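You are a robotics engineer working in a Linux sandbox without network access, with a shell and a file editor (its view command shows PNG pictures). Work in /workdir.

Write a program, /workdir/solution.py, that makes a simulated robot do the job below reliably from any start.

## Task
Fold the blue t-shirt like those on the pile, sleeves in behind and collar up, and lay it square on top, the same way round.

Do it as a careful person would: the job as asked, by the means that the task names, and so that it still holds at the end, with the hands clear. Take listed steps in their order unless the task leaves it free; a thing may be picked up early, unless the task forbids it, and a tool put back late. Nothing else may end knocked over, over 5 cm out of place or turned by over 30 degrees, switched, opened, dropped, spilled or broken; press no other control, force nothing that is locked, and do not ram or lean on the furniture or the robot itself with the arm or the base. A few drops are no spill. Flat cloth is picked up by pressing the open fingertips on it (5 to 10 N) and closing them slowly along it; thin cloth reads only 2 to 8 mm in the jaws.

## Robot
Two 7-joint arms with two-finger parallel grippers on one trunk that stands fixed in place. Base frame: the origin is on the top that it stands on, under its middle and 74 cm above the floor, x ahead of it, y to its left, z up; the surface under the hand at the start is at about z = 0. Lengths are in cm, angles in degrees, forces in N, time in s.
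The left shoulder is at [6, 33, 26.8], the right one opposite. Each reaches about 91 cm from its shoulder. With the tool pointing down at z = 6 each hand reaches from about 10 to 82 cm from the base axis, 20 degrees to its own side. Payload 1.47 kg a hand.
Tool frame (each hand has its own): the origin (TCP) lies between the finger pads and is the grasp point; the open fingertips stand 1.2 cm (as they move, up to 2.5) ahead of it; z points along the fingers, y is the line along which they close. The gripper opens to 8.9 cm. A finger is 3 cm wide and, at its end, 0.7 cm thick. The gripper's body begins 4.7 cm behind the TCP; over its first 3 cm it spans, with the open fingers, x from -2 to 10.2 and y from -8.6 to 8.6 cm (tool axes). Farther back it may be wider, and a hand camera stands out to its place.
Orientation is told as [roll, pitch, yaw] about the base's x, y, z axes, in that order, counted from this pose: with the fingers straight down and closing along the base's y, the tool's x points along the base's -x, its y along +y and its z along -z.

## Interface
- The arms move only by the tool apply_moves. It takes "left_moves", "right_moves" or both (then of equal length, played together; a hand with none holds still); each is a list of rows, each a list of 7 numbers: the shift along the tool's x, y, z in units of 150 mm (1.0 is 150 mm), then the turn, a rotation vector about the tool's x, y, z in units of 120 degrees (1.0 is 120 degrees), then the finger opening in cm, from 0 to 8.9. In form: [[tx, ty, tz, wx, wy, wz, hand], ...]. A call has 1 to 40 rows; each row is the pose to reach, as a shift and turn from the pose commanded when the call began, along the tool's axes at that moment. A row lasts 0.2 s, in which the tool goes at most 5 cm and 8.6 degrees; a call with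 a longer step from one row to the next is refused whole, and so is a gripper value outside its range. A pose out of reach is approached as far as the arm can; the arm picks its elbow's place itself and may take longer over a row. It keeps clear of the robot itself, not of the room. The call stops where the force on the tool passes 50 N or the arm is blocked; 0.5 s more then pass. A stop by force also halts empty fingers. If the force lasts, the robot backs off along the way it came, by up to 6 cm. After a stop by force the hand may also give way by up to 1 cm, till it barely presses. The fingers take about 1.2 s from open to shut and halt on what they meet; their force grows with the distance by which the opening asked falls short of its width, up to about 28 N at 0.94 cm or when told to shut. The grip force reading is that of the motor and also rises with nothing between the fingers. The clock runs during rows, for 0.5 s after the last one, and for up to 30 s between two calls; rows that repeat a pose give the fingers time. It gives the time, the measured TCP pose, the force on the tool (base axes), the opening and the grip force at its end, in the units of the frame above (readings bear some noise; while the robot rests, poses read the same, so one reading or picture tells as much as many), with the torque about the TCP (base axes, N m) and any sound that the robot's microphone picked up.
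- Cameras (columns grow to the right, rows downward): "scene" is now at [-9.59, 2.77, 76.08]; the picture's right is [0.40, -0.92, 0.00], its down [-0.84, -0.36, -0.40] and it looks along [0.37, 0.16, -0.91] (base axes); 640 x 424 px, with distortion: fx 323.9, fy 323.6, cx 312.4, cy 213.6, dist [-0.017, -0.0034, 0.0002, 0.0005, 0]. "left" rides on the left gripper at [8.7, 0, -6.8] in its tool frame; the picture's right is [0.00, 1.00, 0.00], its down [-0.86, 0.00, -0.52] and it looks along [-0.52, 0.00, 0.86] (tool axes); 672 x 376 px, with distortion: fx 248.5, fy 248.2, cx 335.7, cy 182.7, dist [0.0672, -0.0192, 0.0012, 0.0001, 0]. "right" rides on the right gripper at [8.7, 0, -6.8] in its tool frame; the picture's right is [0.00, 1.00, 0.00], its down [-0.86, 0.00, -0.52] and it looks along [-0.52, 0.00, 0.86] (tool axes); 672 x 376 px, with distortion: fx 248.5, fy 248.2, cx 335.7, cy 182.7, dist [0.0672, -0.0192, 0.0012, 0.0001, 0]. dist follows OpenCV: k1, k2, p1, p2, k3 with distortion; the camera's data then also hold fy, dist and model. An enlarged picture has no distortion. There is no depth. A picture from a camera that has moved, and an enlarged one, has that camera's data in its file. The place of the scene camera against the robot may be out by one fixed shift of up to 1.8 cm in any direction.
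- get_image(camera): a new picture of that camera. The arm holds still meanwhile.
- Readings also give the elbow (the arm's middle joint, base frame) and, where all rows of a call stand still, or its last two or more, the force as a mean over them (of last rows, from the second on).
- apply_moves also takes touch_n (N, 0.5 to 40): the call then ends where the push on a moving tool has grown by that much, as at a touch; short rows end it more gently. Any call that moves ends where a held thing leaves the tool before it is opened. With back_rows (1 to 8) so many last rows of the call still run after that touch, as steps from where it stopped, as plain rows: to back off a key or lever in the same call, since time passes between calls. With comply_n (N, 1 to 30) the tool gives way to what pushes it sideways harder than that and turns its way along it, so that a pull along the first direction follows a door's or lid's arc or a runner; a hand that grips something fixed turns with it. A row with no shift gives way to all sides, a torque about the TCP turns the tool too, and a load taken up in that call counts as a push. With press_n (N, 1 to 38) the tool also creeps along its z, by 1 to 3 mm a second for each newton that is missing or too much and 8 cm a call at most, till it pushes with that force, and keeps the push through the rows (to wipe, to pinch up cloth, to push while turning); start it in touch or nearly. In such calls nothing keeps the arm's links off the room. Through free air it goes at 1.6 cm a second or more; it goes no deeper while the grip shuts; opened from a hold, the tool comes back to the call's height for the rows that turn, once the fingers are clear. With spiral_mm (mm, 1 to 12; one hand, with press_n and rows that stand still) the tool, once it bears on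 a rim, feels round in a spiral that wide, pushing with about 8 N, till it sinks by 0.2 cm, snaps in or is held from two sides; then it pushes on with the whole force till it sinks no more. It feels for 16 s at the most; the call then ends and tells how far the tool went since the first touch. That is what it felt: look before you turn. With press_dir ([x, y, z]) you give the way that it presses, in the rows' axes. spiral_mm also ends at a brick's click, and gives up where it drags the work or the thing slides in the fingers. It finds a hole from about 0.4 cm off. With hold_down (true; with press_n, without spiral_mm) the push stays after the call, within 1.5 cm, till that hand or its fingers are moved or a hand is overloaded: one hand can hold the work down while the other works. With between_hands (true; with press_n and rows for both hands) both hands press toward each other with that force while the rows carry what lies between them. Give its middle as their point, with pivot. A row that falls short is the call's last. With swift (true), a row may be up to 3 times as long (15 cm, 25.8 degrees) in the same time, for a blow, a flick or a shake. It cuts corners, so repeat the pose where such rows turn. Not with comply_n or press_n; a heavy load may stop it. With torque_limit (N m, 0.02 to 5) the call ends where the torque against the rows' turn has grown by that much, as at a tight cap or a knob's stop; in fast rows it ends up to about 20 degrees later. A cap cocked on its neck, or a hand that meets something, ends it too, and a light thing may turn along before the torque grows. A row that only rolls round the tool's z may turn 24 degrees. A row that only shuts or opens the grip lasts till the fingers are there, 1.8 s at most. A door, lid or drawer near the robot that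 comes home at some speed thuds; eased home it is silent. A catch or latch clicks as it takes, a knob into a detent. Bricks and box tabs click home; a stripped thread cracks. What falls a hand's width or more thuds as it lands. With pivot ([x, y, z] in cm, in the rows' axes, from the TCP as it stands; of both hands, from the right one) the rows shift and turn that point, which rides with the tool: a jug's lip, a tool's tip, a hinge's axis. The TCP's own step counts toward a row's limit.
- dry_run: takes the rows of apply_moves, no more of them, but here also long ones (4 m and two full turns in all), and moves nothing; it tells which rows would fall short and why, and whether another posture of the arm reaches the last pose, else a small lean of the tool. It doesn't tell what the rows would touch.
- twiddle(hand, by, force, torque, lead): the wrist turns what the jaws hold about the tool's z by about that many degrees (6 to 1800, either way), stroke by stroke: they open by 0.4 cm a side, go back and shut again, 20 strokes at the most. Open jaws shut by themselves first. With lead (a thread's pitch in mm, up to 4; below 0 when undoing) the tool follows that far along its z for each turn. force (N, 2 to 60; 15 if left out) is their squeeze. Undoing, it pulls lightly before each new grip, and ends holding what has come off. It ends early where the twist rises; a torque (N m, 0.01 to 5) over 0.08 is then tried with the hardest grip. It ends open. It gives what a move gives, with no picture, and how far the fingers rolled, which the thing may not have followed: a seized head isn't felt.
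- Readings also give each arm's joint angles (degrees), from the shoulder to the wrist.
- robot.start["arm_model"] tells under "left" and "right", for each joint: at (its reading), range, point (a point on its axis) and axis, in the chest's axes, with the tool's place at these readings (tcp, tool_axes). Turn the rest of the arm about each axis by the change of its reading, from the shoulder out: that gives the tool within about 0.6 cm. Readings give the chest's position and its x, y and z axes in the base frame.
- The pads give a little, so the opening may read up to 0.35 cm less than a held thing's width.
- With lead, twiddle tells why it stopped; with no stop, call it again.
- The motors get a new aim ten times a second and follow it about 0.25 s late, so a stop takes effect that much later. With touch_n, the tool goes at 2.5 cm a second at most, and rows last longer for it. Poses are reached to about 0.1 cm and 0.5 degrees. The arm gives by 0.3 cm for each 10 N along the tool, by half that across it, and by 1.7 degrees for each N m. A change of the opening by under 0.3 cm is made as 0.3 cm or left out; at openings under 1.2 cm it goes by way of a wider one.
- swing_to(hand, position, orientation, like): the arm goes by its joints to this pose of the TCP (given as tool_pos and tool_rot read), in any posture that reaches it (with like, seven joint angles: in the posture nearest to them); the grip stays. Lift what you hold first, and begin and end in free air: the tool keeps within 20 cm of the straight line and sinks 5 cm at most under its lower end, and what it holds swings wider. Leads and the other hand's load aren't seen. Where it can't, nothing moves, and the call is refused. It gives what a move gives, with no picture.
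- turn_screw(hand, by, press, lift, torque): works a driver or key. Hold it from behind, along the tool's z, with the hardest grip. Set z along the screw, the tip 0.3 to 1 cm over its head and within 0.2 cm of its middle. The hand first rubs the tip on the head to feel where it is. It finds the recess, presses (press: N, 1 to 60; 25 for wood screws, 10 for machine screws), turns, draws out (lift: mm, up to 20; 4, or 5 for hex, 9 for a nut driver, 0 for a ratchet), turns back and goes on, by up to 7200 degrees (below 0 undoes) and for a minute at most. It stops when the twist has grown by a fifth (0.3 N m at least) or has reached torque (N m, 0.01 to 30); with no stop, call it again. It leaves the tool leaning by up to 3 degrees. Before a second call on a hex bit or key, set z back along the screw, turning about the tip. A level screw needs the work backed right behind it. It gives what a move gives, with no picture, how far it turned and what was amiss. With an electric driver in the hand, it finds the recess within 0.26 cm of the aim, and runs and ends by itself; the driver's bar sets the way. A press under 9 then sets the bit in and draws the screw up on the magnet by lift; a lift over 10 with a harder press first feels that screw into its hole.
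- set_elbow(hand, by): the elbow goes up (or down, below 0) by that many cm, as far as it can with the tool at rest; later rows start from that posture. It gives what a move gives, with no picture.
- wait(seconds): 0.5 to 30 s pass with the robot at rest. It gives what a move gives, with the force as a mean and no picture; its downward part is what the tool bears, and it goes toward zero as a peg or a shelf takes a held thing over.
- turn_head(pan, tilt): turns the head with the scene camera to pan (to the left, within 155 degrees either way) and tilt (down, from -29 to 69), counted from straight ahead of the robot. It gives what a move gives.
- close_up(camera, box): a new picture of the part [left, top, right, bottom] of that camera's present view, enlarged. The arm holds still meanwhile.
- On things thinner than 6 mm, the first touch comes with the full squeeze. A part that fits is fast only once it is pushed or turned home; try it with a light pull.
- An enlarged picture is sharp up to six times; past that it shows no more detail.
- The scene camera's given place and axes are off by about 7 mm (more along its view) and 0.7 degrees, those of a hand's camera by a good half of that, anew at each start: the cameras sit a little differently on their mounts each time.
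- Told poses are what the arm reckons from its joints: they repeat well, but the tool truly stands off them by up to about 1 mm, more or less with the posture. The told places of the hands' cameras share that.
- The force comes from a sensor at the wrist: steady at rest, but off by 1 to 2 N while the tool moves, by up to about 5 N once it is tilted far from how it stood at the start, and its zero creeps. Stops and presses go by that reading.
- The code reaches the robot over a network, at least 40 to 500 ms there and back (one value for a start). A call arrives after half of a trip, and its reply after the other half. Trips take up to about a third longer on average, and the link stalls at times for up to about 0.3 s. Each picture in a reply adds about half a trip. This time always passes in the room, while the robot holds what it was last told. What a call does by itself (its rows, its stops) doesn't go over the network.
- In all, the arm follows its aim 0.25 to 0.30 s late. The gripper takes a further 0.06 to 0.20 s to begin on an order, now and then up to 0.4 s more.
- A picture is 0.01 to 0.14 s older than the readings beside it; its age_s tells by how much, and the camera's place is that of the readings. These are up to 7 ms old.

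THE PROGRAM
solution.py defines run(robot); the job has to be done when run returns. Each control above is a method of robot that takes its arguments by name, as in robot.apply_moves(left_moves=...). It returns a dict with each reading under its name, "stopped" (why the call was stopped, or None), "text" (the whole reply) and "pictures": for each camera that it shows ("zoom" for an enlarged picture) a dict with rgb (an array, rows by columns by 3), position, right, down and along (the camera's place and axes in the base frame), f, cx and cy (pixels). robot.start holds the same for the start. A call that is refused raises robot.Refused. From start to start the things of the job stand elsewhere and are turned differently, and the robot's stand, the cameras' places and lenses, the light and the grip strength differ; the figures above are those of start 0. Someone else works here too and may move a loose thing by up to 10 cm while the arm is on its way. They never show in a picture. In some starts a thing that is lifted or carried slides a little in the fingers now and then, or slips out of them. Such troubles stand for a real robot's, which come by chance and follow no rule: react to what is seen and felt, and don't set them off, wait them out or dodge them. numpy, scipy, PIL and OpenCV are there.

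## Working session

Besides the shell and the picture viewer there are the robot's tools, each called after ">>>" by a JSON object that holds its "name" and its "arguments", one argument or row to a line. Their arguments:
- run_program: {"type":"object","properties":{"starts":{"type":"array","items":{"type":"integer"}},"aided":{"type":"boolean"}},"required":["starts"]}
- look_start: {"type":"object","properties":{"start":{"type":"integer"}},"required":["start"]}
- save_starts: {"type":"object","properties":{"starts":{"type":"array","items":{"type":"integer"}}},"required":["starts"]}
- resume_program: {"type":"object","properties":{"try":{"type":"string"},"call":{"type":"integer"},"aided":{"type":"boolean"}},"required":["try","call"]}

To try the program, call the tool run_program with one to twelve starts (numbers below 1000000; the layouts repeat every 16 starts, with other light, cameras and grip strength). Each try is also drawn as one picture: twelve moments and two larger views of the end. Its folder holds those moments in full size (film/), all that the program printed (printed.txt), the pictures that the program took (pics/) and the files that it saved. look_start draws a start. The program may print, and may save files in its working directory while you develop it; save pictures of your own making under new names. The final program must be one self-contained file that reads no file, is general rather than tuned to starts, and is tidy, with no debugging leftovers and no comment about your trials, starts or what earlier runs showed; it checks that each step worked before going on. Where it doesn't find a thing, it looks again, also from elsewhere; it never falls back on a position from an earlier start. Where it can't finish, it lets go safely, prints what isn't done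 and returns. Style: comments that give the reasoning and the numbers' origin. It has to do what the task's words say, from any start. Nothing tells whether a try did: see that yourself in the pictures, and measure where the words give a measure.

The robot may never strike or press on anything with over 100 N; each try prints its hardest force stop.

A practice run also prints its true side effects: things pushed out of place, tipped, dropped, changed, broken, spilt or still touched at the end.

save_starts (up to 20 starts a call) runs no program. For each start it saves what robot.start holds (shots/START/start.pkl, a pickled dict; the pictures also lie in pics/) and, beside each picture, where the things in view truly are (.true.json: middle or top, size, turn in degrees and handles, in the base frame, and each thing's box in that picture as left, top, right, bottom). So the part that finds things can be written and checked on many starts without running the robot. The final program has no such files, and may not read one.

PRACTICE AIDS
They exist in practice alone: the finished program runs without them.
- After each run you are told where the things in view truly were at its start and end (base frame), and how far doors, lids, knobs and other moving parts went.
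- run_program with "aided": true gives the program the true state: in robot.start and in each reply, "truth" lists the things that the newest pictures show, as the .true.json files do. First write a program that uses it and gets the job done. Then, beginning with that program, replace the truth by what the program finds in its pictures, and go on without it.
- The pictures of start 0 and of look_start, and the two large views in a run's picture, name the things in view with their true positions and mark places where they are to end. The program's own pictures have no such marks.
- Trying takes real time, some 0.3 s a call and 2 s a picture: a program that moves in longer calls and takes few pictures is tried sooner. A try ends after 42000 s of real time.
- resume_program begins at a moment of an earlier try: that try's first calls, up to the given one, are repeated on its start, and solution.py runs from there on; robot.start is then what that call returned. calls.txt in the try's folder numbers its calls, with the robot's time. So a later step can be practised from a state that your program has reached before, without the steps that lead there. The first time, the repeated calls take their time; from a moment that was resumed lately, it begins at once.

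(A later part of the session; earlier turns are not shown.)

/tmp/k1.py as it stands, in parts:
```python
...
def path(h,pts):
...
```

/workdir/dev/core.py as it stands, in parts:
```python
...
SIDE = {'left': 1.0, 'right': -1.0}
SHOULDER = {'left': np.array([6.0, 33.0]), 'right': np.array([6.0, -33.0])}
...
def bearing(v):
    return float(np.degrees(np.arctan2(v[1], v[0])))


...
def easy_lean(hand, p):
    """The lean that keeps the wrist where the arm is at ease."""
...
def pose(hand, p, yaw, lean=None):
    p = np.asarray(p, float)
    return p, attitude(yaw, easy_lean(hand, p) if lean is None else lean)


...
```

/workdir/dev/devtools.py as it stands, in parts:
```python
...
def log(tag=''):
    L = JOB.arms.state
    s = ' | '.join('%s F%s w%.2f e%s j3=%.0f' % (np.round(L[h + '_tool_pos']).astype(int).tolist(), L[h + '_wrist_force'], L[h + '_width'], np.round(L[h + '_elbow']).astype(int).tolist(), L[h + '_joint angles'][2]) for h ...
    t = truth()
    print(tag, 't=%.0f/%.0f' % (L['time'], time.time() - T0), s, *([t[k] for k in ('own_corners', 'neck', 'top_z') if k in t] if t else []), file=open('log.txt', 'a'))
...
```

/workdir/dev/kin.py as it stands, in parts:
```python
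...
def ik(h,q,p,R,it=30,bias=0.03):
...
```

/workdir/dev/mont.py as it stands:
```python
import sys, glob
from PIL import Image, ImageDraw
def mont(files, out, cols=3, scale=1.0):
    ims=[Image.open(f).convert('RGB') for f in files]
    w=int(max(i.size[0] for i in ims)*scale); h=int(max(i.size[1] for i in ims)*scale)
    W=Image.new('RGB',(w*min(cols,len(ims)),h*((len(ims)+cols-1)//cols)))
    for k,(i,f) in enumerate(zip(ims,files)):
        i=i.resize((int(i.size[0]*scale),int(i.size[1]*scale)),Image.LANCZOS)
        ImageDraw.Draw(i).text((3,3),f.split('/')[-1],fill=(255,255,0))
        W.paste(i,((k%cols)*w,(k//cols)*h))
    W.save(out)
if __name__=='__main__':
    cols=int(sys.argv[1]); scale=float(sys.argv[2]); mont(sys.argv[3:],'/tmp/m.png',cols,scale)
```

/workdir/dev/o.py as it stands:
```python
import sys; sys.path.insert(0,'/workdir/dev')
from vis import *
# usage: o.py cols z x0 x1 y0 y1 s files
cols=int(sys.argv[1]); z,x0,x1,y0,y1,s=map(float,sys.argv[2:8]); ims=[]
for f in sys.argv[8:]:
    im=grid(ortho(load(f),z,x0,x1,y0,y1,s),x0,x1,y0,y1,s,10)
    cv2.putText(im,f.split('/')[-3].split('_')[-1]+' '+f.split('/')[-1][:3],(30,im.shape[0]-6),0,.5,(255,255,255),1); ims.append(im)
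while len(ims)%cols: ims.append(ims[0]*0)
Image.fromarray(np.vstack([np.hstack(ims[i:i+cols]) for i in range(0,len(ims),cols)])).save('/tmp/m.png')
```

View /tmp/m.png

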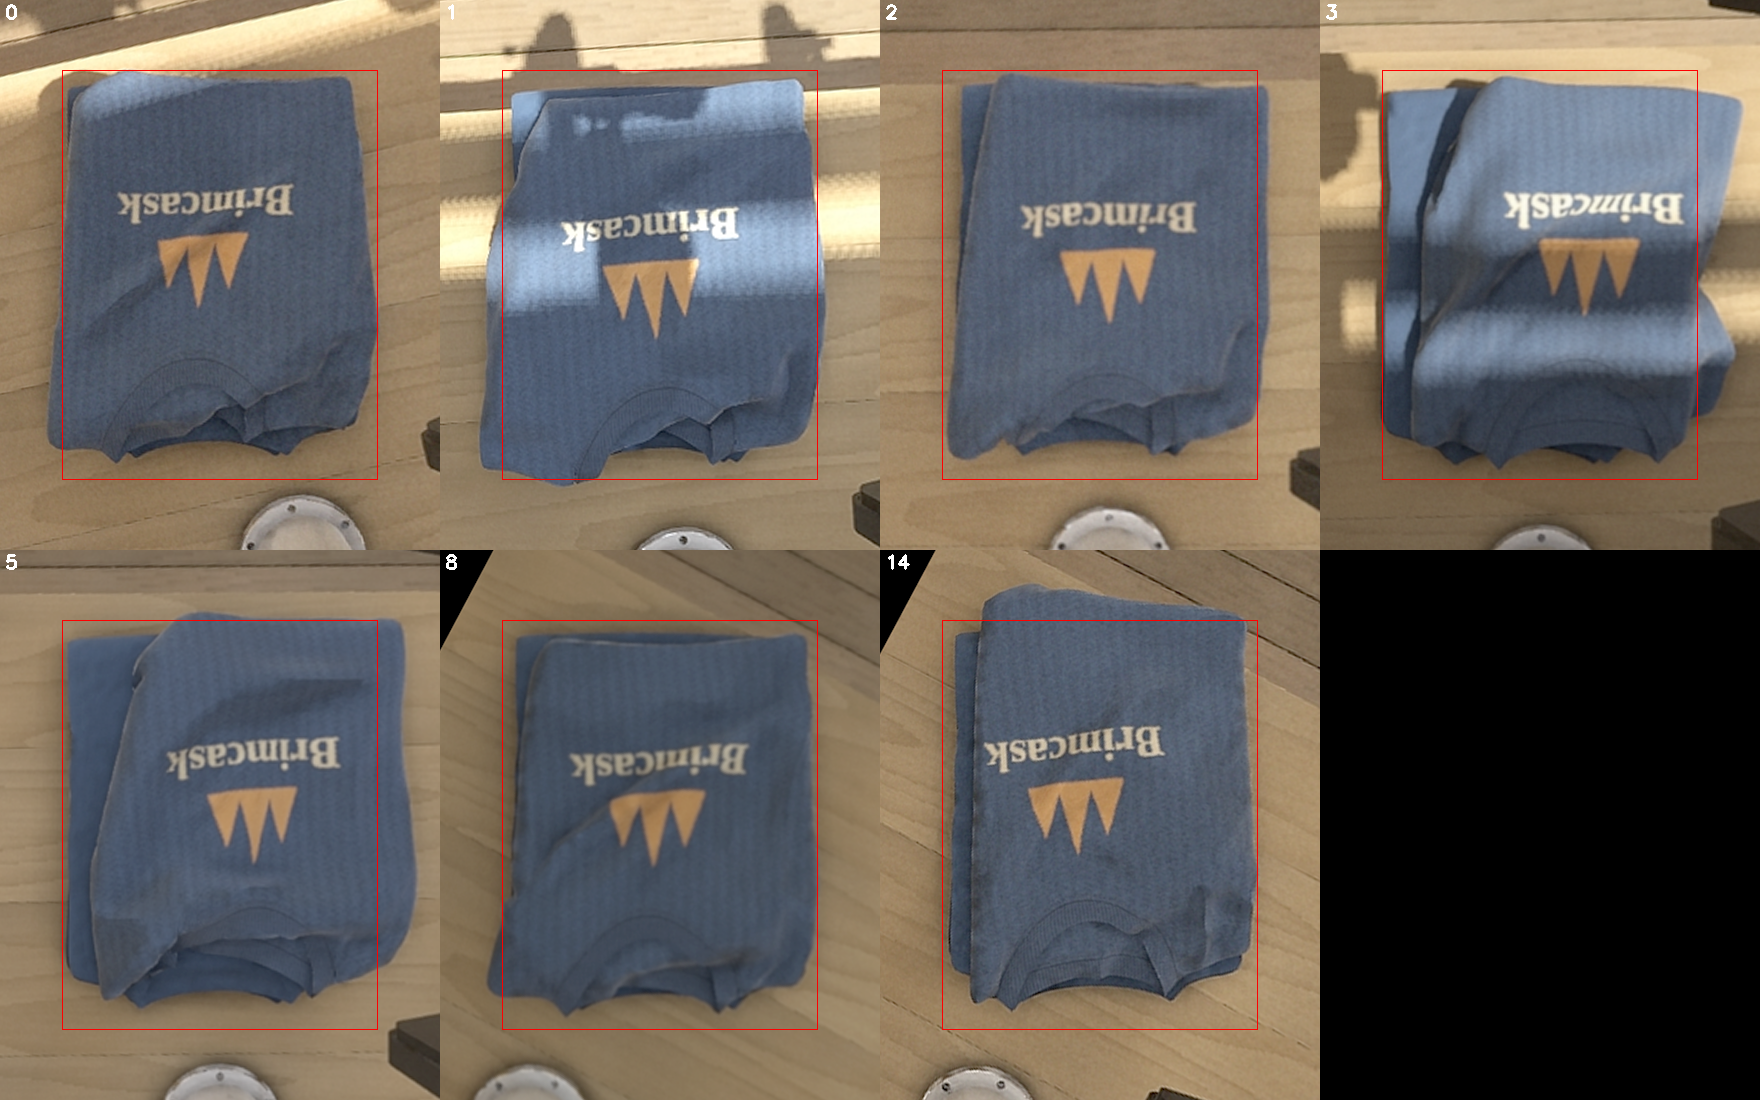

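```bash
cd /workdir && rm -f /tmp/m.png; python3 dev/mont.py 4 0.7 $(for s in 0 2 8 14; do ls runs/017_start$s/pics/*_scene.png | tail -1; done) $(for s in 0 2 8 14; do ls runs/017_start$s/pics/*_zoom.png | tail -2 | head -1; done)
```

```text
(no output)
```

View /tmp/m.png

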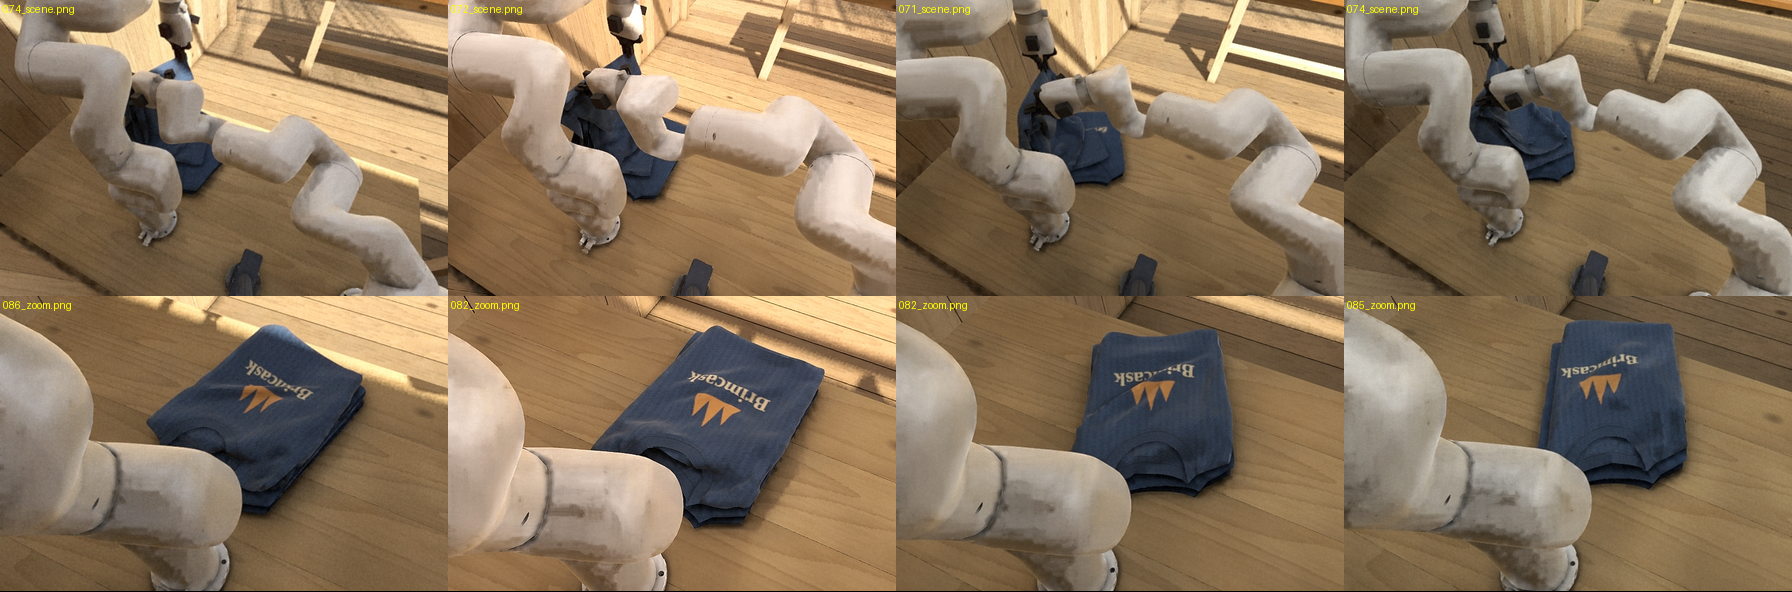

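```bash
cd /workdir
for s in 0 1 2 3 4 5 8 14; do python3 - $s <<'E'
import sys,re
s=sys.argv[1]; L=open(f'runs/017_start{s}/log.txt').read().split('\n')
def t(l): return l[l.index('[[')-0:] if '[[' in l else ''
h=[l for l in L if l.startswith('hung')][0]; la=[l for l in L if l.startswith('laid')][1]; g=[l for l in L if l.startswith('grips')][0]
print(s,'hung',t(h)[:42],'| laid',t(la)[:42],t(la)[-24:],g[:34])
E
done
```

```text
0 hung [[27.3, -32.9, 5.2], [31.4, 10.3, 4.5], [2 | laid [[26.6, -32.8, 0.2], [29.3, 10.5, 0.2], [3 ] [17.6, -10.5, 0.2] 3.6 grips [ 16.4 -11.    0.9] L=33.2 t
1 hung [[31.3, -32.7, 5.9], [30.8, 7.1, 4.0], [23 | laid [[29.9, -32.2, 0.2], [26.9, 7.5, 0.1], [36 ]] [17.7, -9.4, 1.4] 4.9 grips [16.4 -9.4 -3.4] L=35.2 t=11
2 hung [[32.2, -29.3, 5.3], [31.3, 10.0, 5.3], [2 | laid [[29.8, -30.0, 0.4], [28.8, 10.4, 0.1], [3 ]] [17.4, -8.9, 0.2] 3.5 grips [16.9 -9.2 -2.4] L=34.2 t=10
3 hung [[30.6, -29.6, 5.1], [32.4, 9.1, 5.6], [22 | laid [[31.0, -31.9, 0.2], [31.4, 9.3, 0.4], [38 ] [20.7, -10.3, 0.3] 3.5 grips [19.  -9.8 -1.7] L=33.8 t=10
4 hung [[30.0, -30.2, 4.3], [30.8, 13.6, 5.8], [2 | laid [[27.9, -30.6, 0.2], [29.1, 13.2, 0.2], [3 ] [14.1, -11.0, 0.3] 3.9 grips [ 12.6 -10.8  -0.1] L=35.5 t
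5 hung [[32.1, -30.8, 4.1], [32.5, 11.0, 5.9], [2 | laid [[29.1, -30.9, 0.2], [28.9, 10.4, 0.1], [3 ] [17.6, -10.7, 0.2] 3.3 grips [ 16.1 -11.2   0.7] L=36.0 t
8 hung [[29.9, -32.3, 5.3], [25.7, 12.0, 3.8], [1 | laid [[27.4, -34.3, 0.2], [24.7, 11.0, 0.1], [3 ]] [20.3, -9.7, 0.8] 4.5 grips [ 18.9 -10.6   0.7] L=34.0 t
14 hung [[31.5, -28.0, 3.6], [29.8, 14.3, 5.6], [2 | laid [[28.2, -29.5, 0.2], [25.4, 14.2, 0.2], [3 ] [17.5, -11.1, 0.2] 3.4 grips [ 15.9 -12.    0.4] L=35.0 t
```

```bash
cd /workdir && rm -f /tmp/m.png; python3 dev/o.py 4 3 0 60 -45 25 5 $(for s in 0 2 5 8; do ls runs/017_start$s/pics/*_scene.png | sed -n 2p; done); grep -n "" runs/017_start0/calls.txt | sed -n 14,26p | cut -c1-150
```

```text
14:14 32.4 s get_image
15:15 36.0 s apply_moves
16:16 37.8 s apply_moves
17:17 39.8 s apply_moves
18:18 45.1 s apply_moves
19:19 45.1 s get_image
20:20 51.8 s apply_moves
21:21 53.6 s apply_moves
22:22 56.9 s apply_moves
23:23 57.0 s get_image
24:24 57.1 s get_image
25:25 57.3 s close_up
26:26 59.9 s swing_to
```

View /tmp/m.png

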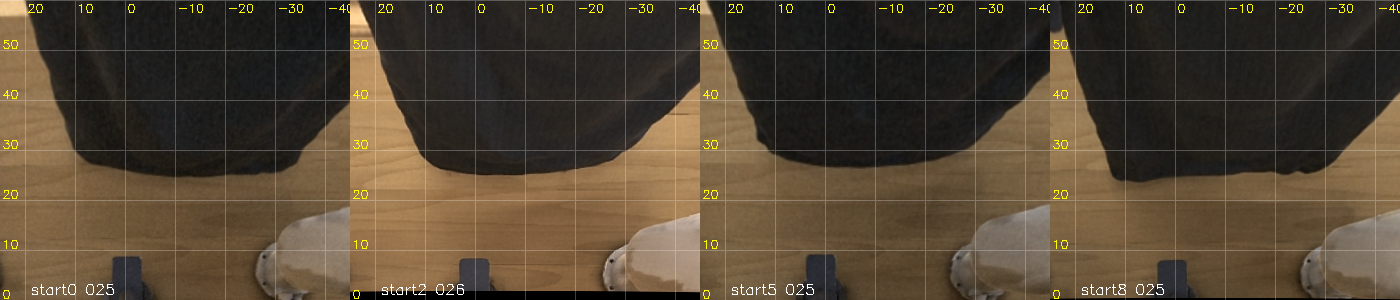

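```bash
cd /workdir && cp dev/steps.py dev/steps_old17.py && cat > /tmp/t.py <<'E'
import sys; sys.path.insert(0,'/workdir/dev')
from kin import *
exec(open('/workdir/dev/core.py').read())
for h,y in (('right',-28),('left',10)):
  for x,z in ((21,66.5),(22,67.5),(40,66),(44,65)):
    for lean in (None,(10,0),(20,0),(30,0),(20,-20),(10,20)):
        p,R=pose(h,(x,y,z),180,lean)
        b=bearing(p[:2]-SHOULDER[h])
        q,e,a,P=ik(h,[-SIDE[h]*b,-15,0,80,0,110,0],p,R,100)
        if e<0.1: print(h,x,z,lean if lean else easy_lean(h,p).round(),'j4=%.0f j6=%.0f'%(q[3],q[5]),P[3].round())
E
python3 /tmp/t.py
```

```text
right 21 66.5 [0. 0.] j4=24 j6=159 [  9. -32.  56.]
right 21 66.5 (10, 0) j4=51 j6=141 [  0. -34.  56.]
right 21 66.5 (20, 0) j4=66 j6=128 [ -5. -35.  54.]
right 21 66.5 (30, 0) j4=78 j6=116 [-10. -36.  52.]
right 21 66.5 (20, -20) j4=65 j6=133 [ -4. -34.  55.]
right 21 66.5 (10, 20) j4=64 j6=132 [ -3. -36.  55.]
right 22 67.5 (10, 0) j4=43 j6=144 [  3. -33.  56.]
right 22 67.5 (20, 0) j4=60 j6=129 [ -4. -35.  55.]
right 22 67.5 (30, 0) j4=74 j6=117 [ -9. -36.  53.]
right 22 67.5 (20, -20) j4=60 j6=134 [ -3. -33.  55.]
right 22 67.5 (10, 20) j4=58 j6=134 [ -1. -36.  55.]
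right 40 66 [33.  5.] j4=79 j6=94 [ -2. -34.  55.]
right 40 66 (20, 0) j4=53 j6=116 [  7. -33.  57.]
right 40 66 (30, 0) j4=73 j6=100 [ -0. -33.  56.]
right 40 66 (20, -20) j4=52 j6=121 [  8. -31.  56.]
right 40 66 (10, 20) j4=35 j6=131 [ 13. -34.  56.]
right 44 65 [37.  5.] j4=84 j6=84 [ -2. -34.  55.]
right 44 65 (20, 0) j4=50 j6=114 [  9. -32.  56.]
right 44 65 (30, 0) j4=72 j6=96 [  2. -33.  56.]
right 44 65 (20, -20) j4=49 j6=118 [ 10. -31.  56.]
right 44 65 (10, 20) j4=22 j6=131 [ 18. -35.  54.]
left 21 66.5 [ 12. -18.] j4=64 j6=116 [ 1. 37. 56.]
left 21 66.5 (20, 0) j4=45 j6=133 [ 5. 31. 56.]
left 21 66.5 (30, 0) j4=62 j6=121 [ 1. 35. 56.]
left 21 66.5 (20, -20) j4=74 j6=107 [-1. 39. 55.]
left 22 67.5 [ 16. -22.] j4=68 j6=110 [ 0. 38. 56.]
left 22 67.5 (20, 0) j4=32 j6=139 [ 7. 28. 56.]
left 22 67.5 (30, 0) j4=57 j6=123 [ 2. 34. 56.]
left 22 67.5 (20, -20) j4=69 j6=109 [-0. 38. 55.]
left 40 66 [ 39. -26.] j4=92 j6=69 [-3. 37. 55.]
left 40 66 (30, 0) j4=54 j6=107 [ 8. 30. 56.]
left 40 66 (20, -20) j4=58 j6=102 [ 7. 32. 57.]
left 44 65 [ 42. -26.] j4=95 j6=62 [-2. 36. 55.]
left 44 65 (30, 0) j4=52 j6=104 [10. 29. 56.]
left 44 65 (20, -20) j4=55 j6=100 [10. 31. 56.]
```

```bash
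cd /workdir && for s in 0 1 2 3 5 8 14; do python3 - $s <<'E'
import sys,re,numpy as np
s=sys.argv[1]; L=open(f'runs/017_start{s}/log.txt').read().split('\n')
def w(l): return re.findall(r' w([\d.]+) ',l)
p=[l for l in L if l.startswith('pinch')][-1]; f=[l for l in L if l.startswith('far')][0]; pl=[l for l in L if l.startswith('placed t')][0]; q=[l for l in L if l.startswith('placed [')][0]
m=re.search(r'\(\[([-\d.]+), ([-\d.]+)\], ([-\d.]+)\)',q); fr=[float(m[1]),float(m[2]),np.radians(float(m[3])-90)]
def loc(l):
    n=np.array([float(x) for x in re.findall(r'-?[\d.]+',l[l.index('[['):])]); P=n[:15].reshape(5,3); d=P[:,:2]-fr[:2]; c,sn=np.cos(fr[2]),np.sin(fr[2])
    return np.c_[d@[c,sn],d@[-sn,c],P[:,2]].round().astype(int).tolist(),n[15]
print(s,w(p),w(f),'far',loc(f)[0]); print('      placed',*loc(pl))
E
done
```

```text
0 ['0.71', '0.65'] ['0.71', '0.47'] far [[-7, 15, 23], [-13, 5, 4], [-6, -7, 4], [0, 14, 29], [-13, 17, 18]]
      placed [[-7, -5, 5], [-13, 4, 4], [-6, -7, 4], [0, -9, 5], [-14, 2, 4]] 8.6
1 ['0.69', '0.64'] ['0.64', '0.48'] far [[-6, 17, 22], [-14, 9, 4], [-7, 0, 4], [-7, 12, 14], [-13, 16, 18]]
      placed [[-5, -4, 7], [-14, 9, 4], [-7, 0, 4], [-7, 2, 6], [-13, 2, 4]] 8.7
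2 ['0.72', '0.60'] ['0.68', '0.48'] far [[-4, 14, 25], [-13, 4, 6], [-10, -6, 4], [-5, 12, 14], [-14, 12, 20]]
      placed [[-5, -5, 5], [-13, 3, 4], [-10, -6, 4], [-5, 3, 5], [-13, 2, 5]] 9.0
3 ['0.76', '0.46'] ['0.76', '0.42'] far [[-8, 11, 22], [-5, -6, 5], [-3, -7, 4], [-3, 6, 14], [-15, 13, 20]]
      placed [[-9, -6, 4], [-5, -7, 4], [-3, -7, 4], [-3, -1, 5], [-15, -4, 4]] 10.1
5 ['0.68', '0.68'] ['0.64', '0.60'] far [[-4, 11, 27], [-9, -2, 5], [-7, -6, 4], [-5, 8, 14], [-15, 10, 19]]
      placed [[-5, -12, 5], [-9, -2, 5], [-7, -6, 4], [-5, -1, 5], [-12, -2, 4]] 9.7
8 ['0.70', '0.59'] ['0.67', '0.55'] far [[-11, 16, 23], [-15, 7, 5], [-9, -6, 5], [-4, 15, 15], [-14, 17, 18]]
      placed [[-11, -4, 5], [-15, 6, 5], [-9, -6, 4], [-6, 2, 6], [-15, 2, 4]] 8.4
14 ['0.72', '0.40'] ['0.65', '0.40'] far [[-6, 15, 30], [-4, -10, 6], [-8, -12, 5], [-3, 11, 17], [-14, 17, 20]]
      placed [[-4, -10, 6], [-3, -9, 4], [-8, -12, 4], [-3, 2, 5], [-15, 1, 4]] 8.9
```

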